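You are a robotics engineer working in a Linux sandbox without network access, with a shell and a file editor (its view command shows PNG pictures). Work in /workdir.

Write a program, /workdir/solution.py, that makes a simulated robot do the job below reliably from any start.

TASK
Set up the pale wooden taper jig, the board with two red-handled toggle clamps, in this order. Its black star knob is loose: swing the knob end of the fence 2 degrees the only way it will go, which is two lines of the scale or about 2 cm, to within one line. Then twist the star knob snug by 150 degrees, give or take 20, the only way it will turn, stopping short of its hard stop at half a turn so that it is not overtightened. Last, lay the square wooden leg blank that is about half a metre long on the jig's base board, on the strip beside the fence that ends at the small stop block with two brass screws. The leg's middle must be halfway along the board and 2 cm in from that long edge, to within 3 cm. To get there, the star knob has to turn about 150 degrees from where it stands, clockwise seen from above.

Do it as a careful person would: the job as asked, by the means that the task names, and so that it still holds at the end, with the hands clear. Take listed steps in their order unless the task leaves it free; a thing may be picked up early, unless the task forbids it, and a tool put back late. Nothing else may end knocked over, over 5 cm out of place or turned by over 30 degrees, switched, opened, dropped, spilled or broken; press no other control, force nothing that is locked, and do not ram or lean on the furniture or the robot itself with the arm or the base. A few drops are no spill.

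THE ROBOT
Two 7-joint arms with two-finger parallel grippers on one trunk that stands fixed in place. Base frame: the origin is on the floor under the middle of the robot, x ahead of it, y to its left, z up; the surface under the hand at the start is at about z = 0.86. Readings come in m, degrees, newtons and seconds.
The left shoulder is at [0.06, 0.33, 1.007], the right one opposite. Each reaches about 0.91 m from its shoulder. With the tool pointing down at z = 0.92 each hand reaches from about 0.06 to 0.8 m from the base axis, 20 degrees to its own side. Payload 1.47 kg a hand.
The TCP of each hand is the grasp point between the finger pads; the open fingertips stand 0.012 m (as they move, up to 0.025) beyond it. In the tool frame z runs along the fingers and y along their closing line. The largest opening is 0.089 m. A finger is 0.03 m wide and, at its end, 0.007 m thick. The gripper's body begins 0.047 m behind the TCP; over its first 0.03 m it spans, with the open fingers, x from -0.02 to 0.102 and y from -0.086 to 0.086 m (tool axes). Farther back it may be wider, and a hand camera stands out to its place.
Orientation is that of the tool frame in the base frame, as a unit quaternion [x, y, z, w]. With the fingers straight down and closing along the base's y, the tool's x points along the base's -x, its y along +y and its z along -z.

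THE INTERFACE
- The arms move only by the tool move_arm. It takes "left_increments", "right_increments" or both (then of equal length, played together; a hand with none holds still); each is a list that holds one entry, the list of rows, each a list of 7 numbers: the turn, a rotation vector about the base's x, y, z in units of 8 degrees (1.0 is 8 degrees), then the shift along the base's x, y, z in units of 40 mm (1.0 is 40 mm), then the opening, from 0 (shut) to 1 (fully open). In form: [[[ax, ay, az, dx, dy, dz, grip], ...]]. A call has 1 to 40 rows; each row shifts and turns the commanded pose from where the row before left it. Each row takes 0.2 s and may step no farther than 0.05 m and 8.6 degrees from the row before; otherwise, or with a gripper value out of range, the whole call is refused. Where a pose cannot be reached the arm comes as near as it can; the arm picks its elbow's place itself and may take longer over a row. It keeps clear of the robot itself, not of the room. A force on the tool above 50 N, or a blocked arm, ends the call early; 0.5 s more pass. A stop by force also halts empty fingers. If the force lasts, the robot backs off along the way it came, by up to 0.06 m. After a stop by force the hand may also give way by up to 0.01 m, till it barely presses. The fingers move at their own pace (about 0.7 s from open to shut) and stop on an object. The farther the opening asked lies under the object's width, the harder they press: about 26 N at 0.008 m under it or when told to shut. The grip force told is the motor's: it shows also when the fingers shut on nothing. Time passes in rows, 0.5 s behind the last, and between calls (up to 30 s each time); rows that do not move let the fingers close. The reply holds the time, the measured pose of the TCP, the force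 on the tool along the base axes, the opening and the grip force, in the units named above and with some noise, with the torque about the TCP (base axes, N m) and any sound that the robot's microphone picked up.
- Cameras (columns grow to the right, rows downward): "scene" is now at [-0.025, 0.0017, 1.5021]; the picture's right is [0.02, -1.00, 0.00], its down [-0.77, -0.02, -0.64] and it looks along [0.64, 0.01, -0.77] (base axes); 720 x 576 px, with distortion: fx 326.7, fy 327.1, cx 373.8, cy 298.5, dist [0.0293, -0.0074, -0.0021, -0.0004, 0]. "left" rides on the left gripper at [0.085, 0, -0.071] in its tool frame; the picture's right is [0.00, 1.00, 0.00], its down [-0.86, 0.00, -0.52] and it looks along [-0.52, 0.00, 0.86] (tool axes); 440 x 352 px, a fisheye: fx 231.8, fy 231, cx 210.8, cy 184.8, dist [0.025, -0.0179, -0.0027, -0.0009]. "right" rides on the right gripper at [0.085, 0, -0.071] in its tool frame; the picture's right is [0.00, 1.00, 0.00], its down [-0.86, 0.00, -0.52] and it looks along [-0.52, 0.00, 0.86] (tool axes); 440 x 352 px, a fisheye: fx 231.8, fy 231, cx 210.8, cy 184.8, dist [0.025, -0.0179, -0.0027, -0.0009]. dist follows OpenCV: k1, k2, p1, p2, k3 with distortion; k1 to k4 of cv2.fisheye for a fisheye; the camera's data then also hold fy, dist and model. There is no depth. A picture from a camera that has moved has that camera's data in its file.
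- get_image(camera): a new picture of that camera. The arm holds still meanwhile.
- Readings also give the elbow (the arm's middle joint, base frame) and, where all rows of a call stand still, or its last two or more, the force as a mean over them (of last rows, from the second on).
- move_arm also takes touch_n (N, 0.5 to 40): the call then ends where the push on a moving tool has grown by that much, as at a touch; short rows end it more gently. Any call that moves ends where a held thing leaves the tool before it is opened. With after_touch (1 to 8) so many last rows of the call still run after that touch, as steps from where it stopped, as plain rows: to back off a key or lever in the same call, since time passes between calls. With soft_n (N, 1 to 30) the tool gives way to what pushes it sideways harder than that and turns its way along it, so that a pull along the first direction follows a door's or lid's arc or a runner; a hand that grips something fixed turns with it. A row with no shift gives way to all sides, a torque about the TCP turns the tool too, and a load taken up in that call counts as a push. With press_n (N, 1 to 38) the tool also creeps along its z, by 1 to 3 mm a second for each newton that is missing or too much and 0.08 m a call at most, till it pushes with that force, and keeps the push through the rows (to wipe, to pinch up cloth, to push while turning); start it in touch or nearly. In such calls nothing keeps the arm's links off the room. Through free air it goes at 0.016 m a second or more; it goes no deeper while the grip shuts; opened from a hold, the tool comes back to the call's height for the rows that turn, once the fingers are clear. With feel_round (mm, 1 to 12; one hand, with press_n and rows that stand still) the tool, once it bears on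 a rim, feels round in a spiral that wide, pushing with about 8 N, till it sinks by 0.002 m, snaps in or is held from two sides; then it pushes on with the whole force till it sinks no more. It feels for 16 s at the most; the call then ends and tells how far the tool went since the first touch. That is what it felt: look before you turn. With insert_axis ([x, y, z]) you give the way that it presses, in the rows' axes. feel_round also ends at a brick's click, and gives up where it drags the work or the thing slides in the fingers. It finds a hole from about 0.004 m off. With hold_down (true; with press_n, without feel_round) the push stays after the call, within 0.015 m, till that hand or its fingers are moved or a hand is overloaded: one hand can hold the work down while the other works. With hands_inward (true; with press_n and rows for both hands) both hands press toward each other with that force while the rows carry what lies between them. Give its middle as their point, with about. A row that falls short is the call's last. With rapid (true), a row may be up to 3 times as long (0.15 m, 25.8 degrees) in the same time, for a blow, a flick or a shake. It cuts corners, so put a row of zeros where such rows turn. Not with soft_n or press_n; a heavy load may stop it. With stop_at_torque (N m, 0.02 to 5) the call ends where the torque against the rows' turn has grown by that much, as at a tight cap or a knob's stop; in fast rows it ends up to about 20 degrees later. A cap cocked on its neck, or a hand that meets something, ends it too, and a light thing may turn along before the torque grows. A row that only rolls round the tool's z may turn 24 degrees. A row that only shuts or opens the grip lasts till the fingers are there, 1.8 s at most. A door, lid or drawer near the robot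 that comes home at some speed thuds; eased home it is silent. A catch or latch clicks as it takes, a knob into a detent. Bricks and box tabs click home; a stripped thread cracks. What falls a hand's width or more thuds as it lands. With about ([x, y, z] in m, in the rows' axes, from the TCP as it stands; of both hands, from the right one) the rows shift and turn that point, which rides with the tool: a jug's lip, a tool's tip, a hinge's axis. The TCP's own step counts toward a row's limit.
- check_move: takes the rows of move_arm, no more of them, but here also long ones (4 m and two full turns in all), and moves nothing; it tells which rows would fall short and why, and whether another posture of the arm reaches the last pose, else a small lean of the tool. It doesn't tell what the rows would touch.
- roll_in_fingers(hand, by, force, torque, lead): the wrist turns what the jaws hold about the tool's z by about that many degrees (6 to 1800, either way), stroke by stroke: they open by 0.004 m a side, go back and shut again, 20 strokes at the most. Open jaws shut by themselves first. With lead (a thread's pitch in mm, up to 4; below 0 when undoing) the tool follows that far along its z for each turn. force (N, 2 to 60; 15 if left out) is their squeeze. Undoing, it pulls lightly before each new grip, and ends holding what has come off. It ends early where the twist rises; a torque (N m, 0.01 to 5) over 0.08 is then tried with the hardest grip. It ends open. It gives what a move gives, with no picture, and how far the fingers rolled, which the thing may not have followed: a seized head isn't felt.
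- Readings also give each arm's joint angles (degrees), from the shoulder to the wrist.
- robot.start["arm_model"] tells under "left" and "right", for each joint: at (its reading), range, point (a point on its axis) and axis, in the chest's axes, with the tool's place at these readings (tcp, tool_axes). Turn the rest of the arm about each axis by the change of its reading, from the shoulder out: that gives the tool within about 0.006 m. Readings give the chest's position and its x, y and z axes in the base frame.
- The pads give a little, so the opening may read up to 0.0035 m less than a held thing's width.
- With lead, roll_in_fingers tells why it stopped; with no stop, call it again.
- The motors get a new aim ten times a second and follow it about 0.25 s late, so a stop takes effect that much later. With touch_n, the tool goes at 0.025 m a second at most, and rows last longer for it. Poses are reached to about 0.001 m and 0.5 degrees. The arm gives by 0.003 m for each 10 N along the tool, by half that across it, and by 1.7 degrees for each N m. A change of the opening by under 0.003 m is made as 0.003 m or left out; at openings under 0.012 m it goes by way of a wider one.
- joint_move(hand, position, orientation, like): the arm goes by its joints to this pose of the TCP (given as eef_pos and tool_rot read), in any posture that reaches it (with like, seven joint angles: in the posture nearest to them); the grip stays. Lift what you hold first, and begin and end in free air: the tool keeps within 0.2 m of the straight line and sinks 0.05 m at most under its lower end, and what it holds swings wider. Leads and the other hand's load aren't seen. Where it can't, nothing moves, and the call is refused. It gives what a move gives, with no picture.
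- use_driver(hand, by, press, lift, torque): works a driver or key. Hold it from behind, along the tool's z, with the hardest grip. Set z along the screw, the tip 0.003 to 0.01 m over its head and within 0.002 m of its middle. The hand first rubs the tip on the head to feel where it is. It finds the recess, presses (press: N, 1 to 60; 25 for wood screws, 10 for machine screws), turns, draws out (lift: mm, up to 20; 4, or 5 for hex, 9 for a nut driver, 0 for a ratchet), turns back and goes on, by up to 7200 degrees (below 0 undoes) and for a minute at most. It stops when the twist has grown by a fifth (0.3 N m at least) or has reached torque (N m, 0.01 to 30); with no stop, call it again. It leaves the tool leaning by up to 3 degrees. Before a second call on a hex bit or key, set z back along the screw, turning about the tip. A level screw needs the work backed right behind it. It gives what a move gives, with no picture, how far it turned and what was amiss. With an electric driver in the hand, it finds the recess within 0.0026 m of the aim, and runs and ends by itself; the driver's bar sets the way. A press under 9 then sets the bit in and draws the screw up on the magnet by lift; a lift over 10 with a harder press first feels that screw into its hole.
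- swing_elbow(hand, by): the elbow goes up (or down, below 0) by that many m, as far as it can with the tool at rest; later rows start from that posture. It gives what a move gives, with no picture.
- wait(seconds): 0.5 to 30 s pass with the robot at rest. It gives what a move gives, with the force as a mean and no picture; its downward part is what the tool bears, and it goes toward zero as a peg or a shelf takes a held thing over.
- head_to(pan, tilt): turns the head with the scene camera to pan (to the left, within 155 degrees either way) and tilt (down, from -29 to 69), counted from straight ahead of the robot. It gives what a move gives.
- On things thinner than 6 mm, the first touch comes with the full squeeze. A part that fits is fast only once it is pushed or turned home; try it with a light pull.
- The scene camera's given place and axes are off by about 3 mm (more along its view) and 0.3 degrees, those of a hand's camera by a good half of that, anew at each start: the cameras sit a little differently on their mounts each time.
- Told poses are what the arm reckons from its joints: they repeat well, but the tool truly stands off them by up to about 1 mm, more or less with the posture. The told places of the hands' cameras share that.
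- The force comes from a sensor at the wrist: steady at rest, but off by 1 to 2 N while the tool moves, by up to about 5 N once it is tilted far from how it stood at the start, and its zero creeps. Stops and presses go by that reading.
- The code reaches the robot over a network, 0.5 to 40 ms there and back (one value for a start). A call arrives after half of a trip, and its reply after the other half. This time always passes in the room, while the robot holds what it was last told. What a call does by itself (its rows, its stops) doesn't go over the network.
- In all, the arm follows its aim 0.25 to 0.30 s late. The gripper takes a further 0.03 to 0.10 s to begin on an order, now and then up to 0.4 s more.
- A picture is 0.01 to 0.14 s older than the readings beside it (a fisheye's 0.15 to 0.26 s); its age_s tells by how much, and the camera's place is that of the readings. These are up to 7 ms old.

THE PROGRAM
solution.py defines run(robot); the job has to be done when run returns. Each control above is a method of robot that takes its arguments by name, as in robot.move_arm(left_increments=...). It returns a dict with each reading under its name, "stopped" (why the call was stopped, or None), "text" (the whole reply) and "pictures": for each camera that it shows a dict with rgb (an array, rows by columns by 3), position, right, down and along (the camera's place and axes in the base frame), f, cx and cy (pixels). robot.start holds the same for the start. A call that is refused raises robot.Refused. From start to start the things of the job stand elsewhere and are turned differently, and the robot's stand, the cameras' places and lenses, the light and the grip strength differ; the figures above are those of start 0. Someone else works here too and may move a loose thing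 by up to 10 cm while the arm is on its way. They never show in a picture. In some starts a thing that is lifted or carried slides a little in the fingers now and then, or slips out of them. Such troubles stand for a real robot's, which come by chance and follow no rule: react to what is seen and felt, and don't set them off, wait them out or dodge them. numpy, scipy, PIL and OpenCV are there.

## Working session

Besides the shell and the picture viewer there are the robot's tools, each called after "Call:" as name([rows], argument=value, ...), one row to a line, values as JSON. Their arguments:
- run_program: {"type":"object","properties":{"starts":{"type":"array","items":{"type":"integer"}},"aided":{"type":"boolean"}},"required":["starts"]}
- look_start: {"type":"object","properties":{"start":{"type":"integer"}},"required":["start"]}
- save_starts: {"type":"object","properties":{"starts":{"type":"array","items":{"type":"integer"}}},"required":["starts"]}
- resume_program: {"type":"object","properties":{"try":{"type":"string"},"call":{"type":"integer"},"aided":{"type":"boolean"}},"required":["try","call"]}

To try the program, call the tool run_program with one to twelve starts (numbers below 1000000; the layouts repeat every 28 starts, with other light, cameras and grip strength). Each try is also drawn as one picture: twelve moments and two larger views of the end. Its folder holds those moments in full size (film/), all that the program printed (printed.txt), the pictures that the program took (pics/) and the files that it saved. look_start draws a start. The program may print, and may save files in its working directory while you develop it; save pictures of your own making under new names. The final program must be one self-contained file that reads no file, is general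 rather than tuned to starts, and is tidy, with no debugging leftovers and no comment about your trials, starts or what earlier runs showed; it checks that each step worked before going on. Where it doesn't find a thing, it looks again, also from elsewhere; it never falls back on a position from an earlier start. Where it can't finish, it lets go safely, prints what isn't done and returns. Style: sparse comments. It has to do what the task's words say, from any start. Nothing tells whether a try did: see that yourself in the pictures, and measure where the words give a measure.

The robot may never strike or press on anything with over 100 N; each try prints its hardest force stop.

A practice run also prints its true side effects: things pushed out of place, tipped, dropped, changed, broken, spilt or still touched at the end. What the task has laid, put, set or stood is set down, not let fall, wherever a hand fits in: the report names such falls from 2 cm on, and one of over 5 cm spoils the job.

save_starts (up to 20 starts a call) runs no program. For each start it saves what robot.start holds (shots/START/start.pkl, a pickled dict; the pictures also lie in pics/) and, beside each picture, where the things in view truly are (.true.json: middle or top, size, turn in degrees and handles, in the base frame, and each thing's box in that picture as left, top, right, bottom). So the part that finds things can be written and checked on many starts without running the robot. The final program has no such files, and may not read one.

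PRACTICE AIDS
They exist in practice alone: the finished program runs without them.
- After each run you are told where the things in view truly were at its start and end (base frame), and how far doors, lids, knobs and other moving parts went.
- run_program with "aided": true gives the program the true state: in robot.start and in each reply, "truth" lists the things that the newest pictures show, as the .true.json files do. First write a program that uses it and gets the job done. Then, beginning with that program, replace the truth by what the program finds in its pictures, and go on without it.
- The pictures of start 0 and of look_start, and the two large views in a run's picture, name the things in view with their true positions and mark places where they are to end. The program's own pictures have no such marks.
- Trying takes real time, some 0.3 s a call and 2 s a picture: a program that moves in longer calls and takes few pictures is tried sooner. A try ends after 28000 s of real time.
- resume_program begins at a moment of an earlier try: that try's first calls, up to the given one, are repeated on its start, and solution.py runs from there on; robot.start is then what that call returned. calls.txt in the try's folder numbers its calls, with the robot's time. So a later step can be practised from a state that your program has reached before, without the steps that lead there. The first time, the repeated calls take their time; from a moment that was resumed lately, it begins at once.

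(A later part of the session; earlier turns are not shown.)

Call:
run_program(starts=[4020,4021,4022,4023,4024,4025,4026,4027,4028,4029,4030,4031])

```text
start 4020: the program ran to its end; ended at 167 s after 105 calls; force stops 0; side effects: none; picture: runs/020_start4020/film.png
truly, at the start (base frame, m): jig fence middle [0.667, 0.09, 0.897], turned to 0.0 degrees (shut 0.0, open 5.0); star knob middle [0.679, -0.154, 0.934], turned to 0.0 degrees (shut 180.0, open 0.0); footboard leg middle [0.445, 0.183, 0.882], turned -90.0 degrees; taper jig middle [0.69, 0.094, 0.884], turned -87.0 degrees; left toggle arm middle [0.639, 0.222, 0.965], turned to 87.2 degrees (shut -1.0, open 92.0); right toggle arm middle [0.651, -0.028, 0.965], turned to 87.2 degrees (shut -1.0, open 92.0); inner rail clamp crank middle [0.673, -0.352, 0.937], turned to -900.0 degrees (shut 1800.0, open -2925.0); cotton rag middle [0.472, -0.472, 0.861], its own corners [[0.328, -0.345, 0.861], [0.343, -0.604, 0.862], [0.606, -0.593, 0.861], [0.591, -0.334, 0.862]], 100% lying open
truly, at the end (base frame, m): jig fence middle [0.66, 0.089, 0.897], turned to 1.7 degrees (shut 0.0, open 5.0); star knob middle [0.666, -0.155, 0.934], turned to 149.8 degrees (shut 180.0, open 0.0); footboard leg middle [0.592, 0.092, 0.9], turned -89.0 degrees; taper jig middle [0.691, 0.094, 0.884], turned -87.0 degrees
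truly, parts that move: jig fence turns from 0 (shut) to 5 (open) degrees: 0 at the start, 0 to 2 on the way, 1.7 at the end; star knob turns from 180 (shut) to 0 (open) degrees: 0 at the start, 0 to 149.8 on the way, 149.8 at the end; left toggle arm turns from -1 (shut) to 92 (open) degrees: 87.2 at the start, 87.2 to 87.2 on the way, 87.2 at the end; right toggle arm turns from -1 (shut) to 92 (open) degrees: 87.2 at the start, 87.2 to 87.2 on the way, 87.2 at the end; inner rail clamp crank turns from 1800 (shut) to -2925 (open) degrees: -900 at the start, -900 to -900 on the way, -900 at the end; right toggle clamp turns from -3 (shut) to 62 (open) degrees: 62 at the start, 62 to 62 on the way, 62 at the end; inner rail clamp jaw slides from 16 (shut) to -26 (open) mm: -8 at the start, -8 to -8 on the way, -8 at the end; left toggle clamp turns from -3 (shut) to 62 (open) degrees: 62 at the start, 62 to 62 on the way, 62 at the end
Done: fence swung 1.7 degrees, knob twisted 150 degrees, leg -6 mm off halfway and 19 mm in from the edge.

start 4021: the program ran to its end; ended at 173 s after 108 calls; force stops 0; side effects: none; picture: runs/020_start4021/film.png
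truly, at the start (base frame, m): jig fence middle [0.553, 0.592, 0.897], turned to 0.0 degrees (shut 0.0, open 5.0); star knob middle [0.726, 0.419, 0.934], turned to -0.0 degrees (shut 180.0, open 0.0); footboard leg middle [0.329, 0.437, 0.882], turned -45.0 degrees; taper jig middle [0.568, 0.61, 0.884], turned -45.0 degrees; left toggle arm middle [0.444, 0.671, 0.965], turned to 87.2 degrees (shut -1.0, open 92.0); right toggle arm middle [0.621, 0.494, 0.965], turned to 87.2 degrees (shut -1.0, open 92.0); left toggle clamp middle [0.495, 0.722, 0.953], turned to 62.0 degrees (shut -3.0, open 62.0); right toggle clamp middle [0.672, 0.545, 0.953], turned to 62.0 degrees (shut -3.0, open 62.0); near heel screw middle [0.294, 0.747, 0.903], slid to 0.0 (shut -0.025, open 0.014)
truly, at the end (base frame, m): jig fence middle [0.547, 0.587, 0.897], turned to 1.9 degrees (shut 0.0, open 5.0); star knob middle [0.713, 0.408, 0.934], turned to 150.0 degrees (shut 180.0, open 0.0); footboard leg middle [0.496, 0.545, 0.9], turned -47.0 degrees; taper jig middle [0.567, 0.611, 0.884], turned -45.0 degrees
truly, parts that move: jig fence turns from 0 (shut) to 5 (open) degrees: 0 at the start, 0 to 2.1 on the way, 1.9 at the end; star knob turns from 180 (shut) to 0 (open) degrees: -0 at the start, -0 to 150 on the way, 150 at the end; left toggle arm turns from -1 (shut) to 92 (open) degrees: 87.2 at the start, 87.2 to 87.2 on the way, 87.2 at the end; right toggle arm turns from -1 (shut) to 92 (open) degrees: 87.2 at the start, 87.2 to 87.2 on the way, 87.2 at the end; left toggle clamp turns from -3 (shut) to 62 (open) degrees: 62 at the start, 62 to 62 on the way, 62 at the end; right toggle clamp turns from -3 (shut) to 62 (open) degrees: 62 at the start, 62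 to 62 on the way, 62 at the end; near heel screw slides from -25 (shut) to 14 (open) mm: 0 at the start, 0 to 0 on the way, 0 at the end; inner rail clamp crank turns from 1800 (shut) to -2925 (open) degrees: -900 at the start, -900 to -900 on the way, -900 at the end
Done: fence swung 1.9 degrees, knob twisted 150 degrees, leg -6 mm off halfway and 21 mm in from the edge.

start 4022: the program ran to its end; ended at 167 s after 106 calls; force stops 0; side effects: none; picture: runs/020_start4022/film.png
truly, at the start (base frame, m): jig fence middle [0.681, 0.095, 0.897], turned to 0.0 degrees (shut 0.0, open 5.0); star knob middle [0.723, -0.146, 0.934], turned to 0.0 degrees (shut 180.0, open 0.0); footboard leg middle [0.446, 0.254, 0.882], turned -90.0 degrees; taper jig middle [0.703, 0.102, 0.884], turned -80.0 degrees; cotton rag middle [0.472, -0.422, 0.861], its own corners [[0.328, -0.295, 0.861], [0.343, -0.554, 0.862], [0.606, -0.543, 0.861], [0.591, -0.284, 0.862]], 100% lying open; inner rail clamp crank middle [0.673, -0.302, 0.937], turned to -900.0 degrees (shut 1800.0, open -2925.0); right toggle arm middle [0.679, -0.024, 0.965], turned to 87.2 degrees (shut -1.0, open 92.0)
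truly, at the end (base frame, m): jig fence middle [0.671, 0.094, 0.897], turned to 2.2 degrees (shut 0.0, open 5.0); star knob middle [0.704, -0.148, 0.934], turned to 149.4 degrees (shut 180.0, open 0.0); footboard leg middle [0.608, 0.088, 0.9], turned -82.0 degrees; taper jig middle [0.703, 0.102, 0.884], turned -80.0 degrees
truly, parts that move: jig fence turns from 0 (shut) to 5 (open) degrees: 0 at the start, 0 to 2.2 on the way, 2.2 at the end; star knob turns from 180 (shut) to 0 (open) degrees: 0 at the start, 0 to 149.4 on the way, 149.4 at the end; inner rail clamp crank turns from 1800 (shut) to -2925 (open) degrees: -900 at the start, -900 to -900 on the way, -900 at the end; right toggle arm turns from -1 (shut) to 92 (open) degrees: 87.2 at the start, 87.2 to 87.2 on the way, 87.2 at the end; inner rail clamp jaw slides from 16 (shut) to -26 (open) mm: -8 at the start, -8 to -8 on the way, -8 at the end; right toggle clamp turns from -3 (shut) to 62 (open) degrees: 62 at the start, 62 to 62 on the way, 62 at the end; outer rail clamp crank turns from 1800 (shut) to -2925 (open) degrees: -900 at the start, -900 to -900 on the way, -900 at the end; chuck turns from 0 (shut) to 360 (open) degrees: -0 at the start, -0 to -0 on the way, -0 at the end
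Done: fence swung 2.0 degrees, knob twisted 150 degrees, leg -4 mm off halfway and 21 mm in from the edge.

start 4023: the program ran to its end; ended at 176 s after 110 calls; force stops 0; side effects: none; picture: runs/020_start4023/film.png
truly, at the start (base frame, m): jig fence middle [0.66, -0.023, 0.897], turned to 0.0 degrees (shut 0.0, open 5.0); star knob middle [0.66, -0.268, 0.934], turned to -0.0 degrees (shut 180.0, open 0.0); footboard leg middle [0.412, 0.173, 0.882], turned -90.0 degrees; taper jig middle [0.683, -0.02, 0.884], turned -90.0 degrees; left toggle arm middle [0.638, 0.11, 0.965], turned to 87.2 degrees (shut -1.0, open 92.0); right toggle arm middle [0.638, -0.14, 0.965], turned to 87.2 degrees (shut -1.0, open 92.0); left toggle clamp middle [0.711, 0.11, 0.953], turned to 62.0 degrees (shut -3.0, open 62.0); right toggle clamp middle [0.711, -0.14, 0.953], turned to 62.0 degrees (shut -3.0, open 62.0); inner rail clamp crank middle [0.623, -0.452, 0.937], turned to -900.0 degrees (shut 1800.0, open -2925.0)
truly, at the end (base frame, m): jig fence middle [0.65, -0.022, 0.897], turned to 2.0 degrees (shut 0.0, open 5.0); star knob middle [0.641, -0.267, 0.934], turned to 150.1 degrees (shut 180.0, open 0.0); footboard leg middle [0.58, -0.011, 0.9], turned -91.0 degrees; taper jig middle [0.682, -0.02, 0.884], turned -90.0 degrees
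truly, parts that move: jig fence turns from 0 (shut) to 5 (open) degrees: 0 at the start, 0 to 2.2 on the way, 2 at the end; star knob turns from 180 (shut) to 0 (open) degrees: -0 at the start, -0 to 150.1 on the way, 150.1 at the end; left toggle arm turns from -1 (shut) to 92 (open) degrees: 87.2 at the start, 87.2 to 87.2 on the way, 87.2 at the end; right toggle arm turns from -1 (shut) to 92 (open) degrees: 87.2 at the start, 87.2 to 87.2 on the way, 87.2 at the end; left toggle clamp turns from -3 (shut) to 62 (open) degrees: 62 at the start, 62 to 62 on the way, 62 at the end; right toggle clamp turns from -3 (shut) to 62 (open) degrees: 62 at the start, 62 to 62 on the way, 62 at the end; inner rail clamp crank turns from 1800 (shut) to -2925 (open) degrees: -900 at the start, -900 to -900 on the way, -900 at the end; outer rail clamp crank turns from 1800 (shut) to -2925 (open) degrees: -900 at the start, -900 to -900 on the way, -900 at the end
Done: fence swung 1.9 degrees, knob twisted 150 degrees, leg -3 mm off halfway and 19 mm in from the edge.

start 4024: the program ran to its end; ended at 167 s after 106 calls; force stops 0; side effects: none; picture: runs/020_start4024/film.png
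truly, at the start (base frame, m): jig fence middle [0.76, 0.027, 0.897], turned to 0.0 degrees (shut 0.0, open 5.0); star knob middle [0.76, -0.218, 0.934], turned to -0.0 degrees (shut 180.0, open 0.0); footboard leg middle [0.427, 0.112, 0.882], turned -90.0 degrees; taper jig middle [0.783, 0.03, 0.884], turned -90.0 degrees
truly, at the end (base frame, m): jig fence middle [0.751, 0.027, 0.897], turned to 2.0 degrees (shut 0.0, open 5.0); star knob middle [0.742, -0.217, 0.934], turned to 150.1 degrees (shut 180.0, open 0.0); footboard leg middle [0.687, 0.035, 0.9], turned -93.0 degrees; taper jig middle [0.783, 0.03, 0.884], turned -90.0 degrees
truly, parts that move: jig fence turns from 0 (shut) to 5 (open) degrees: 0 at the start, 0 to 2.1 on the way, 2 at the end; star knob turns from 180 (shut) to 0 (open) degrees: -0 at the start, -0 to 150.1 on the way, 150.1 at the end; inner rail clamp crank turns from 1800 (shut) to -2925 (open) degrees: -900 at the start, -900 to -900 on the way, -900 at the end; right toggle arm turns from -1 (shut) to 92 (open) degrees: 87.2 at the start, 87.2 to 87.2 on the way, 87.2 at the end; right toggle clamp turns from -3 (shut) to 62 (open) degrees: 62 at the start, 62 to 62 on the way, 62 at the end; inner rail clamp jaw slides from 16 (shut) to -26 (open) mm: -8 at the start, -8 to -8 on the way, -8 at the end; chuck turns from 0 (shut) to 360 (open) degrees: -0 at the start, -0 to -0 on the way, -0 at the end; left toggle arm turns from -1 (shut) to 92 (open) degrees: 87.2 at the start, 87.2 to 87.2 on the way, 87.2 at the end
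Done: fence swung 2.0 degrees, knob twisted 150 degrees, leg -6 mm off halfway and 21 mm in from the edge.

start 4025: the program ran to its end; ended at 170 s after 110 calls; force stops 0; side effects: none; picture: runs/020_start4025/film.png
truly, at the start (base frame, m): jig fence middle [0.761, 0.05, 0.897], turned to 0.0 degrees (shut 0.0, open 5.0); star knob middle [0.736, -0.193, 0.934], turned to 0.0 degrees (shut 180.0, open 0.0); footboard leg middle [0.434, 0.14, 0.882], turned -90.0 degrees; taper jig middle [0.784, 0.051, 0.884], turned -96.0 degrees
truly, at the end (base frame, m): jig fence middle [0.751, 0.052, 0.897], turned to 2.2 degrees (shut 0.0, open 5.0); star knob middle [0.717, -0.191, 0.934], turned to 149.5 degrees (shut 180.0, open 0.0); footboard leg middle [0.689, 0.064, 0.9], turned -97.0 degrees; taper jig middle [0.784, 0.051, 0.884], turned -96.0 degrees
truly, parts that move: jig fence turns from 0 (shut) to 5 (open) degrees: 0 at the start, 0 to 2.7 on the way, 2.2 at the end; star knob turns from 180 (shut) to 0 (open) degrees: 0 at the start, 0 to 149.5 on the way, 149.5 at the end; inner rail clamp crank turns from 1800 (shut) to -2925 (open) degrees: -900 at the start, -900 to -900 on the way, -900 at the end; right toggle arm turns from -1 (shut) to 92 (open) degrees: 87.2 at the start, 87.2 to 87.2 on the way, 87.2 at the end; right toggle clamp turns from -3 (shut) to 62 (open) degrees: 62 at the start, 62 to 62 on the way, 62 at the end; inner rail clamp jaw slides from 16 (shut) to -26 (open) mm: -8 at the start, -8 to -8 on the way, -8 at the end; outer rail clamp crank turns from 1800 (shut) to -2925 (open) degrees: -900 at the start, -900 to -900 on the way, -900 at the end; left toggle arm turns from -1 (shut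) to 92 (open) degrees: 87.2 at the start, 87.2 to 87.2 on the way, 87.2 at the end
Done: fence swung 2.0 degrees, knob twisted 150 degrees, leg -4 mm off halfway and 21 mm in from the edge.

start 4026: the program ran to its end; ended at 163 s after 106 calls; force stops 0; side effects: none; picture: runs/020_start4026/film.png
truly, at the start (base frame, m): jig fence middle [0.719, 0.037, 0.897], turned to 0.0 degrees (shut 0.0, open 5.0); star knob middle [0.702, -0.207, 0.934], turned to 0.0 degrees (shut 180.0, open 0.0); footboard leg middle [0.5, 0.166, 0.882], turned -90.0 degrees; taper jig middle [0.742, 0.038, 0.884], turned -94.0 degrees; left toggle arm middle [0.706, 0.171, 0.965], turned to 87.2 degrees (shut -1.0, open 92.0); right toggle arm middle [0.689, -0.078, 0.965], turned to 87.2 degrees (shut -1.0, open 92.0)
truly, at the end (base frame, m): jig fence middle [0.71, 0.038, 0.897], turned to 2.0 degrees (shut 0.0, open 5.0); star knob middle [0.684, -0.205, 0.934], turned to 150.4 degrees (shut 180.0, open 0.0); footboard leg middle [0.646, 0.049, 0.9], turned -96.0 degrees; taper jig middle [0.742, 0.039, 0.884], turned -94.0 degrees
truly, parts that move: jig fence turns from 0 (shut) to 5 (open) degrees: 0 at the start, 0 to 2.1 on the way, 2 at the end; star knob turns from 180 (shut) to 0 (open) degrees: 0 at the start, 0 to 150.5 on the way, 150.4 at the end; left toggle arm turns from -1 (shut) to 92 (open) degrees: 87.2 at the start, 87.2 to 87.2 on the way, 87.2 at the end; right toggle arm turns from -1 (shut) to 92 (open) degrees: 87.2 at the start, 87.2 to 87.2 on the way, 87.2 at the end; inner rail clamp crank turns from 1800 (shut) to -2925 (open) degrees: -900 at the start, -900 to -900 on the way, -900 at the end; right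 toggle clamp turns from -3 (shut) to 62 (open) degrees: 62 at the start, 62 to 62 on the way, 62 at the end; inner rail clamp jaw slides from 16 (shut) to -26 (open) mm: -8 at the start, -8 to -8 on the way, -8 at the end; outer rail clamp crank turns from 1800 (shut) to -2925 (open) degrees: -900 at the start, -900 to -900 on the way, -900 at the end
Done: fence swung 2.0 degrees, knob twisted 150 degrees, leg -6 mm off halfway and 20 mm in from the edge.

start 4027: the program ran to its end; ended at 166 s after 107 calls; force stops 0; side effects: none; picture: runs/020_start4027/film.png
truly, at the start (base frame, m): jig fence middle [0.723, 0.095, 0.897], turned to 0.0 degrees (shut 0.0, open 5.0); star knob middle [0.738, -0.149, 0.934], turned to 0.0 degrees (shut 180.0, open 0.0); footboard leg middle [0.498, 0.186, 0.882], turned -90.0 degrees; taper jig middle [0.746, 0.099, 0.884], turned -87.0 degrees; left toggle arm middle [0.693, 0.226, 0.965], turned to 87.2 degrees (shut -1.0, open 92.0); right toggle arm middle [0.708, -0.023, 0.965], turned to 87.2 degrees (shut -1.0, open 92.0); inner rail clamp crank middle [0.673, -0.352, 0.937], turned to -900.0 degrees (shut 1800.0, open -2925.0)
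truly, at the end (base frame, m): jig fence middle [0.715, 0.095, 0.897], turned to 1.9 degrees (shut 0.0, open 5.0); star knob middle [0.721, -0.15, 0.934], turned to 150.0 degrees (shut 180.0, open 0.0); footboard leg middle [0.648, 0.1, 0.9], turned -88.0 degrees; taper jig middle [0.746, 0.099, 0.884], turned -87.0 degrees
truly, parts that move: jig fence turns from 0 (shut) to 5 (open) degrees: 0 at the start, 0 to 2.1 on the way, 1.9 at the end; star knob turns from 180 (shut) to 0 (open) degrees: 0 at the start, 0 to 150 on the way, 150 at the end; left toggle arm turns from -1 (shut) to 92 (open) degrees: 87.2 at the start, 87.2 to 87.2 on the way, 87.2 at the end; right toggle arm turns from -1 (shut) to 92 (open) degrees: 87.2 at the start, 87.2 to 87.2 on the way, 87.2 at the end; inner rail clamp crank turns from 1800 (shut) to -2925 (open) degrees: -900 at the start, -900 to -900 on the way, -900 at the end; inner rail clamp jaw slides from 16 (shut) to -26 (open) mm: -8 at the start, -8 to -8 on the way, -8 at the end; right toggle clamp turns from -3 (shut) to 62 (open) degrees: 62 at the start, 62 to 62 on the way, 62 at the end; chuck turns from 0 (shut) to 360 (open) degrees: -0 at the start, -0 to -0 on the way, -0 at the end
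Done: fence swung 2.0 degrees, knob twisted 150 degrees, leg -6 mm off halfway and 20 mm in from the edge.

start 4028: the program ran to its end; ended at 168 s after 106 calls; force stops 0; side effects: none; picture: runs/020_start4028/film.png
truly, at the start (base frame, m): jig fence middle [0.56, 0.077, 0.897], turned to 0.0 degrees (shut 0.0, open 5.0); star knob middle [0.56, -0.168, 0.934], turned to -0.0 degrees (shut 180.0, open 0.0); footboard leg middle [0.363, 0.189, 0.882], turned -90.0 degrees; taper jig middle [0.583, 0.08, 0.884], turned -90.0 degrees; left toggle arm middle [0.538, 0.21, 0.965], turned to 87.2 degrees (shut -1.0, open 92.0); right toggle arm middle [0.538, -0.04, 0.965], turned to 87.2 degrees (shut -1.0, open 92.0); left toggle clamp middle [0.611, 0.21, 0.953], turned to 62.0 degrees (shut -3.0, open 62.0); right toggle clamp middle [0.611, -0.04, 0.953], turned to 62.0 degrees (shut -3.0, open 62.0); inner rail clamp crank middle [0.523, -0.352, 0.937], turned to -900.0 degrees (shut 1800.0, open -2925.0); inner rail clamp jaw middle [0.625, -0.35, 0.923], slid to -0.008 (shut 0.016, open -0.026)
truly, at the end (base frame, m): jig fence middle [0.55, 0.077, 0.897], turned to 2.2 degrees (shut 0.0, open 5.0); star knob middle [0.541, -0.167, 0.934], turned to 149.7 degrees (shut 180.0, open 0.0); footboard leg middle [0.483, 0.087, 0.9], turned -92.0 degrees; taper jig middle [0.583, 0.08, 0.884], turned -90.0 degrees; outer rail clamp crank middle [0.523, -0.566, 0.943], turned to -900.0 degrees (shut 1800.0, open -2925.0)
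truly, parts that move: jig fence turns from 0 (shut) to 5 (open) degrees: 0 at the start, 0 to 2.4 on the way, 2.2 at the end; star knob turns from 180 (shut) to 0 (open) degrees: -0 at the start, -0 to 149.7 on the way, 149.7 at the end; left toggle arm turns from -1 (shut) to 92 (open) degrees: 87.2 at the start, 87.2 to 87.2 on the way, 87.2 at the end; right toggle arm turns from -1 (shut) to 92 (open) degrees: 87.2 at the start, 87.2 to 87.2 on the way, 87.2 at the end; left toggle clamp turns from -3 (shut) to 62 (open) degrees: 62 at the start, 62 to 62 on the way, 62 at the end; right toggle clamp turns from -3 (shut) to 62 (open) degrees: 62 at the start, 62 to 62 on the way, 62 at the end; inner rail clamp crank turns from 1800 (shut) to -2925 (open) degrees: -900 at the start, -900 to -900 on the way, -900 at the end; inner rail clamp jaw slides from 16 (shut) to -26 (open) mm: -8 at the start, -8 to -8 on the way, -8 at the end
Done: fence swung 2.0 degrees, knob twisted 150 degrees, leg -6 mm off halfway and 21 mm in from the edge.

start 4029: the program ran to its end; ended at 165 s after 106 calls; force stops 0; side effects: none; picture: runs/020_start4029/film.png
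truly, at the start (base frame, m): jig fence middle [0.76, 0.127, 0.897], turned to 0.0 degrees (shut 0.0, open 5.0); star knob middle [0.76, -0.118, 0.934], turned to -0.0 degrees (shut 180.0, open 0.0); footboard leg middle [0.605, 0.313, 0.882], turned -90.0 degrees; taper jig middle [0.783, 0.13, 0.884], turned -90.0 degrees; cotton rag middle [0.522, -0.422, 0.861], its own corners [[0.378, -0.295, 0.861], [0.393, -0.555, 0.862], [0.656, -0.543, 0.861], [0.641, -0.284, 0.862]], 100% lying open; left toggle arm middle [0.738, 0.26, 0.965], turned to 87.2 degrees (shut -1.0, open 92.0)
truly, at the end (base frame, m): jig fence middle [0.753, 0.127, 0.897], turned to 1.6 degrees (shut 0.0, open 5.0); star knob middle [0.747, -0.118, 0.934], turned to 150.6 degrees (shut 180.0, open 0.0); footboard leg middle [0.687, 0.138, 0.9], turned -92.0 degrees; taper jig middle [0.783, 0.13, 0.884], turned -90.0 degrees
truly, parts that move: jig fence turns from 0 (shut) to 5 (open) degrees: 0 at the start, 0 to 2 on the way, 1.6 at the end; star knob turns from 180 (shut) to 0 (open) degrees: -0 at the start, -0 to 150.6 on the way, 150.6 at the end; left toggle arm turns from -1 (shut) to 92 (open) degrees: 87.2 at the start, 87.2 to 87.2 on the way, 87.2 at the end; inner rail clamp crank turns from 1800 (shut) to -2925 (open) degrees: -900 at the start, -900 to -900 on the way, -900 at the end; right toggle arm turns from -1 (shut) to 92 (open) degrees: 87.2 at the start, 87.2 to 87.2 on the way, 87.2 at the end; right toggle clamp turns from -3 (shut) to 62 (open) degrees: 62 at the start, 62 to 62 on the way, 62 at the end; inner rail clamp jaw slides from 16 (shut) to -26 (open) mm: -8 at the start, -8 to -8 on the way, -8 at the end; chuck turns from 0 (shut) to 360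 (open) degrees: -0 at the start, -0 to -0 on the way, -0 at the end
Done: fence swung 1.8 degrees, knob twisted 150 degrees, leg -4 mm off halfway and 22 mm in from the edge.

start 4030: the program ran to its end; ended at 165 s after 106 calls; force stops 0; side effects: none; picture: runs/020_start4030/film.png
truly, at the start (base frame, m): jig fence middle [0.76, 0.077, 0.897], turned to 0.0 degrees (shut 0.0, open 5.0); star knob middle [0.76, -0.168, 0.934], turned to -0.0 degrees (shut 180.0, open 0.0); footboard leg middle [0.451, 0.152, 0.882], turned -90.0 degrees; taper jig middle [0.783, 0.08, 0.884], turned -90.0 degrees; glue brush middle [0.765, 0.646, 0.866], turned -98.0 degrees; wood chip middle [0.76, 0.505, 0.861], turned 50.0 degrees; upper right bar clamp crank middle [0.842, 0.837, 0.961], turned to -0.7 degrees (shut 1800.0, open -2925.0); right bar clamp crank middle [0.842, 0.486, 0.944], turned to -0.6 degrees (shut 1800.0, open -2925.0)
truly, at the end (base frame, m): jig fence middle [0.751, 0.077, 0.897], turned to 2.2 degrees (shut 0.0, open 5.0); star knob middle [0.742, -0.167, 0.934], turned to 150.2 degrees (shut 180.0, open 0.0); footboard leg middle [0.687, 0.084, 0.9], turned -92.0 degrees; taper jig middle [0.784, 0.08, 0.884], turned -90.0 degrees
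truly, parts that move: jig fence turns from 0 (shut) to 5 (open) degrees: 0 at the start, 0 to 2.2 on the way, 2.2 at the end; star knob turns from 180 (shut) to 0 (open) degrees: -0 at the start, -0 to 150.2 on the way, 150.2 at the end; upper right bar clamp crank turns from 1800 (shut) to -2925 (open) degrees: -0.7 at the start, -0.7 to -0.7 on the way, -0.7 at the end; right bar clamp crank turns from 1800 (shut) to -2925 (open) degrees: -0.6 at the start, -0.6 to -0.6 on the way, -0.6 at the end; inner rail clamp crank turns from 1800 (shut) to -2925 (open) degrees: -900 at the start, -900 to -900 on the way, -900 at the end; right toggle arm turns from -1 (shut) to 92 (open) degrees: 87.2 at the start, 87.2 to 87.2 on the way, 87.2 at the end; right toggle clamp turns from -3 (shut) to 62 (open) degrees: 62 at the start, 62 to 62 on the way, 62 at the end; inner rail clamp jaw slides from 16 (shut) to -26 (open) mm: -8 at the start, -8 to -8 on the way, -8 at the end
Done: fence swung 2.1 degrees, knob twisted 150 degrees, leg -3 mm off halfway and 20 mm in from the edge.

start 4031: the program ran to its end; ended at 172 s after 107 calls; force stops 0; side effects: none; picture: runs/020_start4031/film.png
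truly, at the start (base frame, m): jig fence middle [0.649, 0.128, 0.897], turned to 0.0 degrees (shut 0.0, open 5.0); star knob middle [0.732, -0.102, 0.934], turned to 0.0 degrees (shut 180.0, open 0.0); footboard leg middle [0.395, 0.247, 0.882], turned -90.0 degrees; taper jig middle [0.67, 0.139, 0.884], turned -70.0 degrees; near heel screw middle [0.48, 0.379, 0.903], slid to 0.0 (shut -0.025, open 0.014); right toggle arm middle [0.668, 0.01, 0.965], turned to 87.2 degrees (shut -1.0, open 92.0); inner rail clamp crank middle [0.673, -0.302, 0.937], turned to -900.0 degrees (shut 1800.0, open -2925.0); cotton rag middle [0.472, -0.422, 0.861], its own corners [[0.328, -0.295, 0.861], [0.343, -0.554, 0.862], [0.606, -0.543, 0.861], [0.591, -0.284, 0.862]], 100% lying open
truly, at the end (base frame, m): jig fence middle [0.643, 0.125, 0.897], turned to 1.9 degrees (shut 0.0, open 5.0); star knob middle [0.719, -0.108, 0.934], turned to 150.5 degrees (shut 180.0, open 0.0); footboard leg middle [0.58, 0.109, 0.9], turned -72.0 degrees; taper jig middle [0.671, 0.138, 0.884], turned -70.0 degrees
truly, parts that move: jig fence turns from 0 (shut) to 5 (open) degrees: 0 at the start, 0 to 1.9 on the way, 1.9 at the end; star knob turns from 180 (shut) to 0 (open) degrees: 0 at the start, 0 to 150.5 on the way, 150.5 at the end; near heel screw slides from -25 (shut) to 14 (open) mm: 0 at the start, 0 to 0 on the way, 0 at the end; right toggle arm turns from -1 (shut) to 92 (open) degrees: 87.2 at the start, 87.2 to 87.2 on the way, 87.2 at the end; inner rail clamp crank turns from 1800 (shut) to -2925 (open) degrees: -900 at the start, -900 to -900 on the way, -900 at the end; right toggle clamp turns from -3 (shut) to 62 (open) degrees: 62 at the start, 62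 to 62 on the way, 62 at the end; inner rail clamp jaw slides from 16 (shut) to -26 (open) mm: -8 at the start, -8 to -8 on the way, -8 at the end; chuck turns from 0 (shut) to 360 (open) degrees: -0 at the start, -0 to -0 on the way, -0 at the end
Done: fence swung 2.0 degrees, knob twisted 151 degrees, leg -4 mm off halfway and 21 mm in from the edge.
```

```bash
cd /workdir && ls runs/020_start4020 && cat > /tmp/chk.py <<'E'
import numpy as np
# start, jig x,y,yaw, leg x,y,z, fence, knob
rows=[(4020,.691,.094,-87,.592,.092,.9,1.7,149.8),(4021,.567,.611,-45,.496,.545,.9,1.9,150),(4022,.703,.102,-80,.608,.088,.9,2.2,149.4),
(4023,.682,-.02,-90,.58,-.011,.9,2,150.1),(4024,.783,.03,-90,.687,.035,.9,2,150.1),(4025,.784,.051,-96,.689,.064,.9,2.2,149.5),
(4026,.742,.039,-94,.646,.049,.9,2,150.4),(4027,.746,.099,-87,.648,.1,.9,1.9,150),(4028,.583,.08,-90,.483,.087,.9,2.2,149.7),
(4029,.783,.13,-90,.687,.138,.9,1.6,150.6),(4030,.784,.08,-90,.687,.084,.9,2.2,150.2),(4031,.671,.138,-70,.58,.109,.9,1.9,150.5)]
for s,x,y,t,lx,ly,lz,f,k in rows:
    c,n=np.cos(np.radians(t)),np.sin(np.radians(t));d=np.array([lx-x,ly-y])
    a,b=d@[c,n],d@[-n,c]
    print(s,f"along {a*1000:.0f} mm, in from edge {(b+.117)*1000:.0f} mm, miss {np.hypot(a,b+.097)*1000:.0f} mm; fence {f}; knob {k}")
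E
python /tmp/chk.py
```

```text
calls.txt
film
film.png
pics
printed.txt
solution.py
4020 along -3 mm, in from edge 18 mm, miss 4 mm; fence 1.7; knob 149.8
4021 along -4 mm, in from edge 20 mm, miss 4 mm; fence 1.9; knob 150
4022 along -3 mm, in from edge 21 mm, miss 3 mm; fence 2.2; knob 149.4
4023 along -9 mm, in from edge 15 mm, miss 10 mm; fence 2; knob 150.1
4024 along -5 mm, in from edge 21 mm, miss 5 mm; fence 2; knob 150.1
4025 along -3 mm, in from edge 21 mm, miss 3 mm; fence 2.2; knob 149.5
4026 along -3 mm, in from edge 21 mm, miss 3 mm; fence 2; knob 150.4
4027 along -6 mm, in from edge 19 mm, miss 6 mm; fence 1.9; knob 150
4028 along -7 mm, in from edge 17 mm, miss 8 mm; fence 2.2; knob 149.7
4029 along -8 mm, in from edge 21 mm, miss 8 mm; fence 1.6; knob 150.6
4030 along -4 mm, in from edge 20 mm, miss 4 mm; fence 2.2; knob 150.2
4031 along -4 mm, in from edge 22 mm, miss 4 mm; fence 1.9; knob 150.5
```

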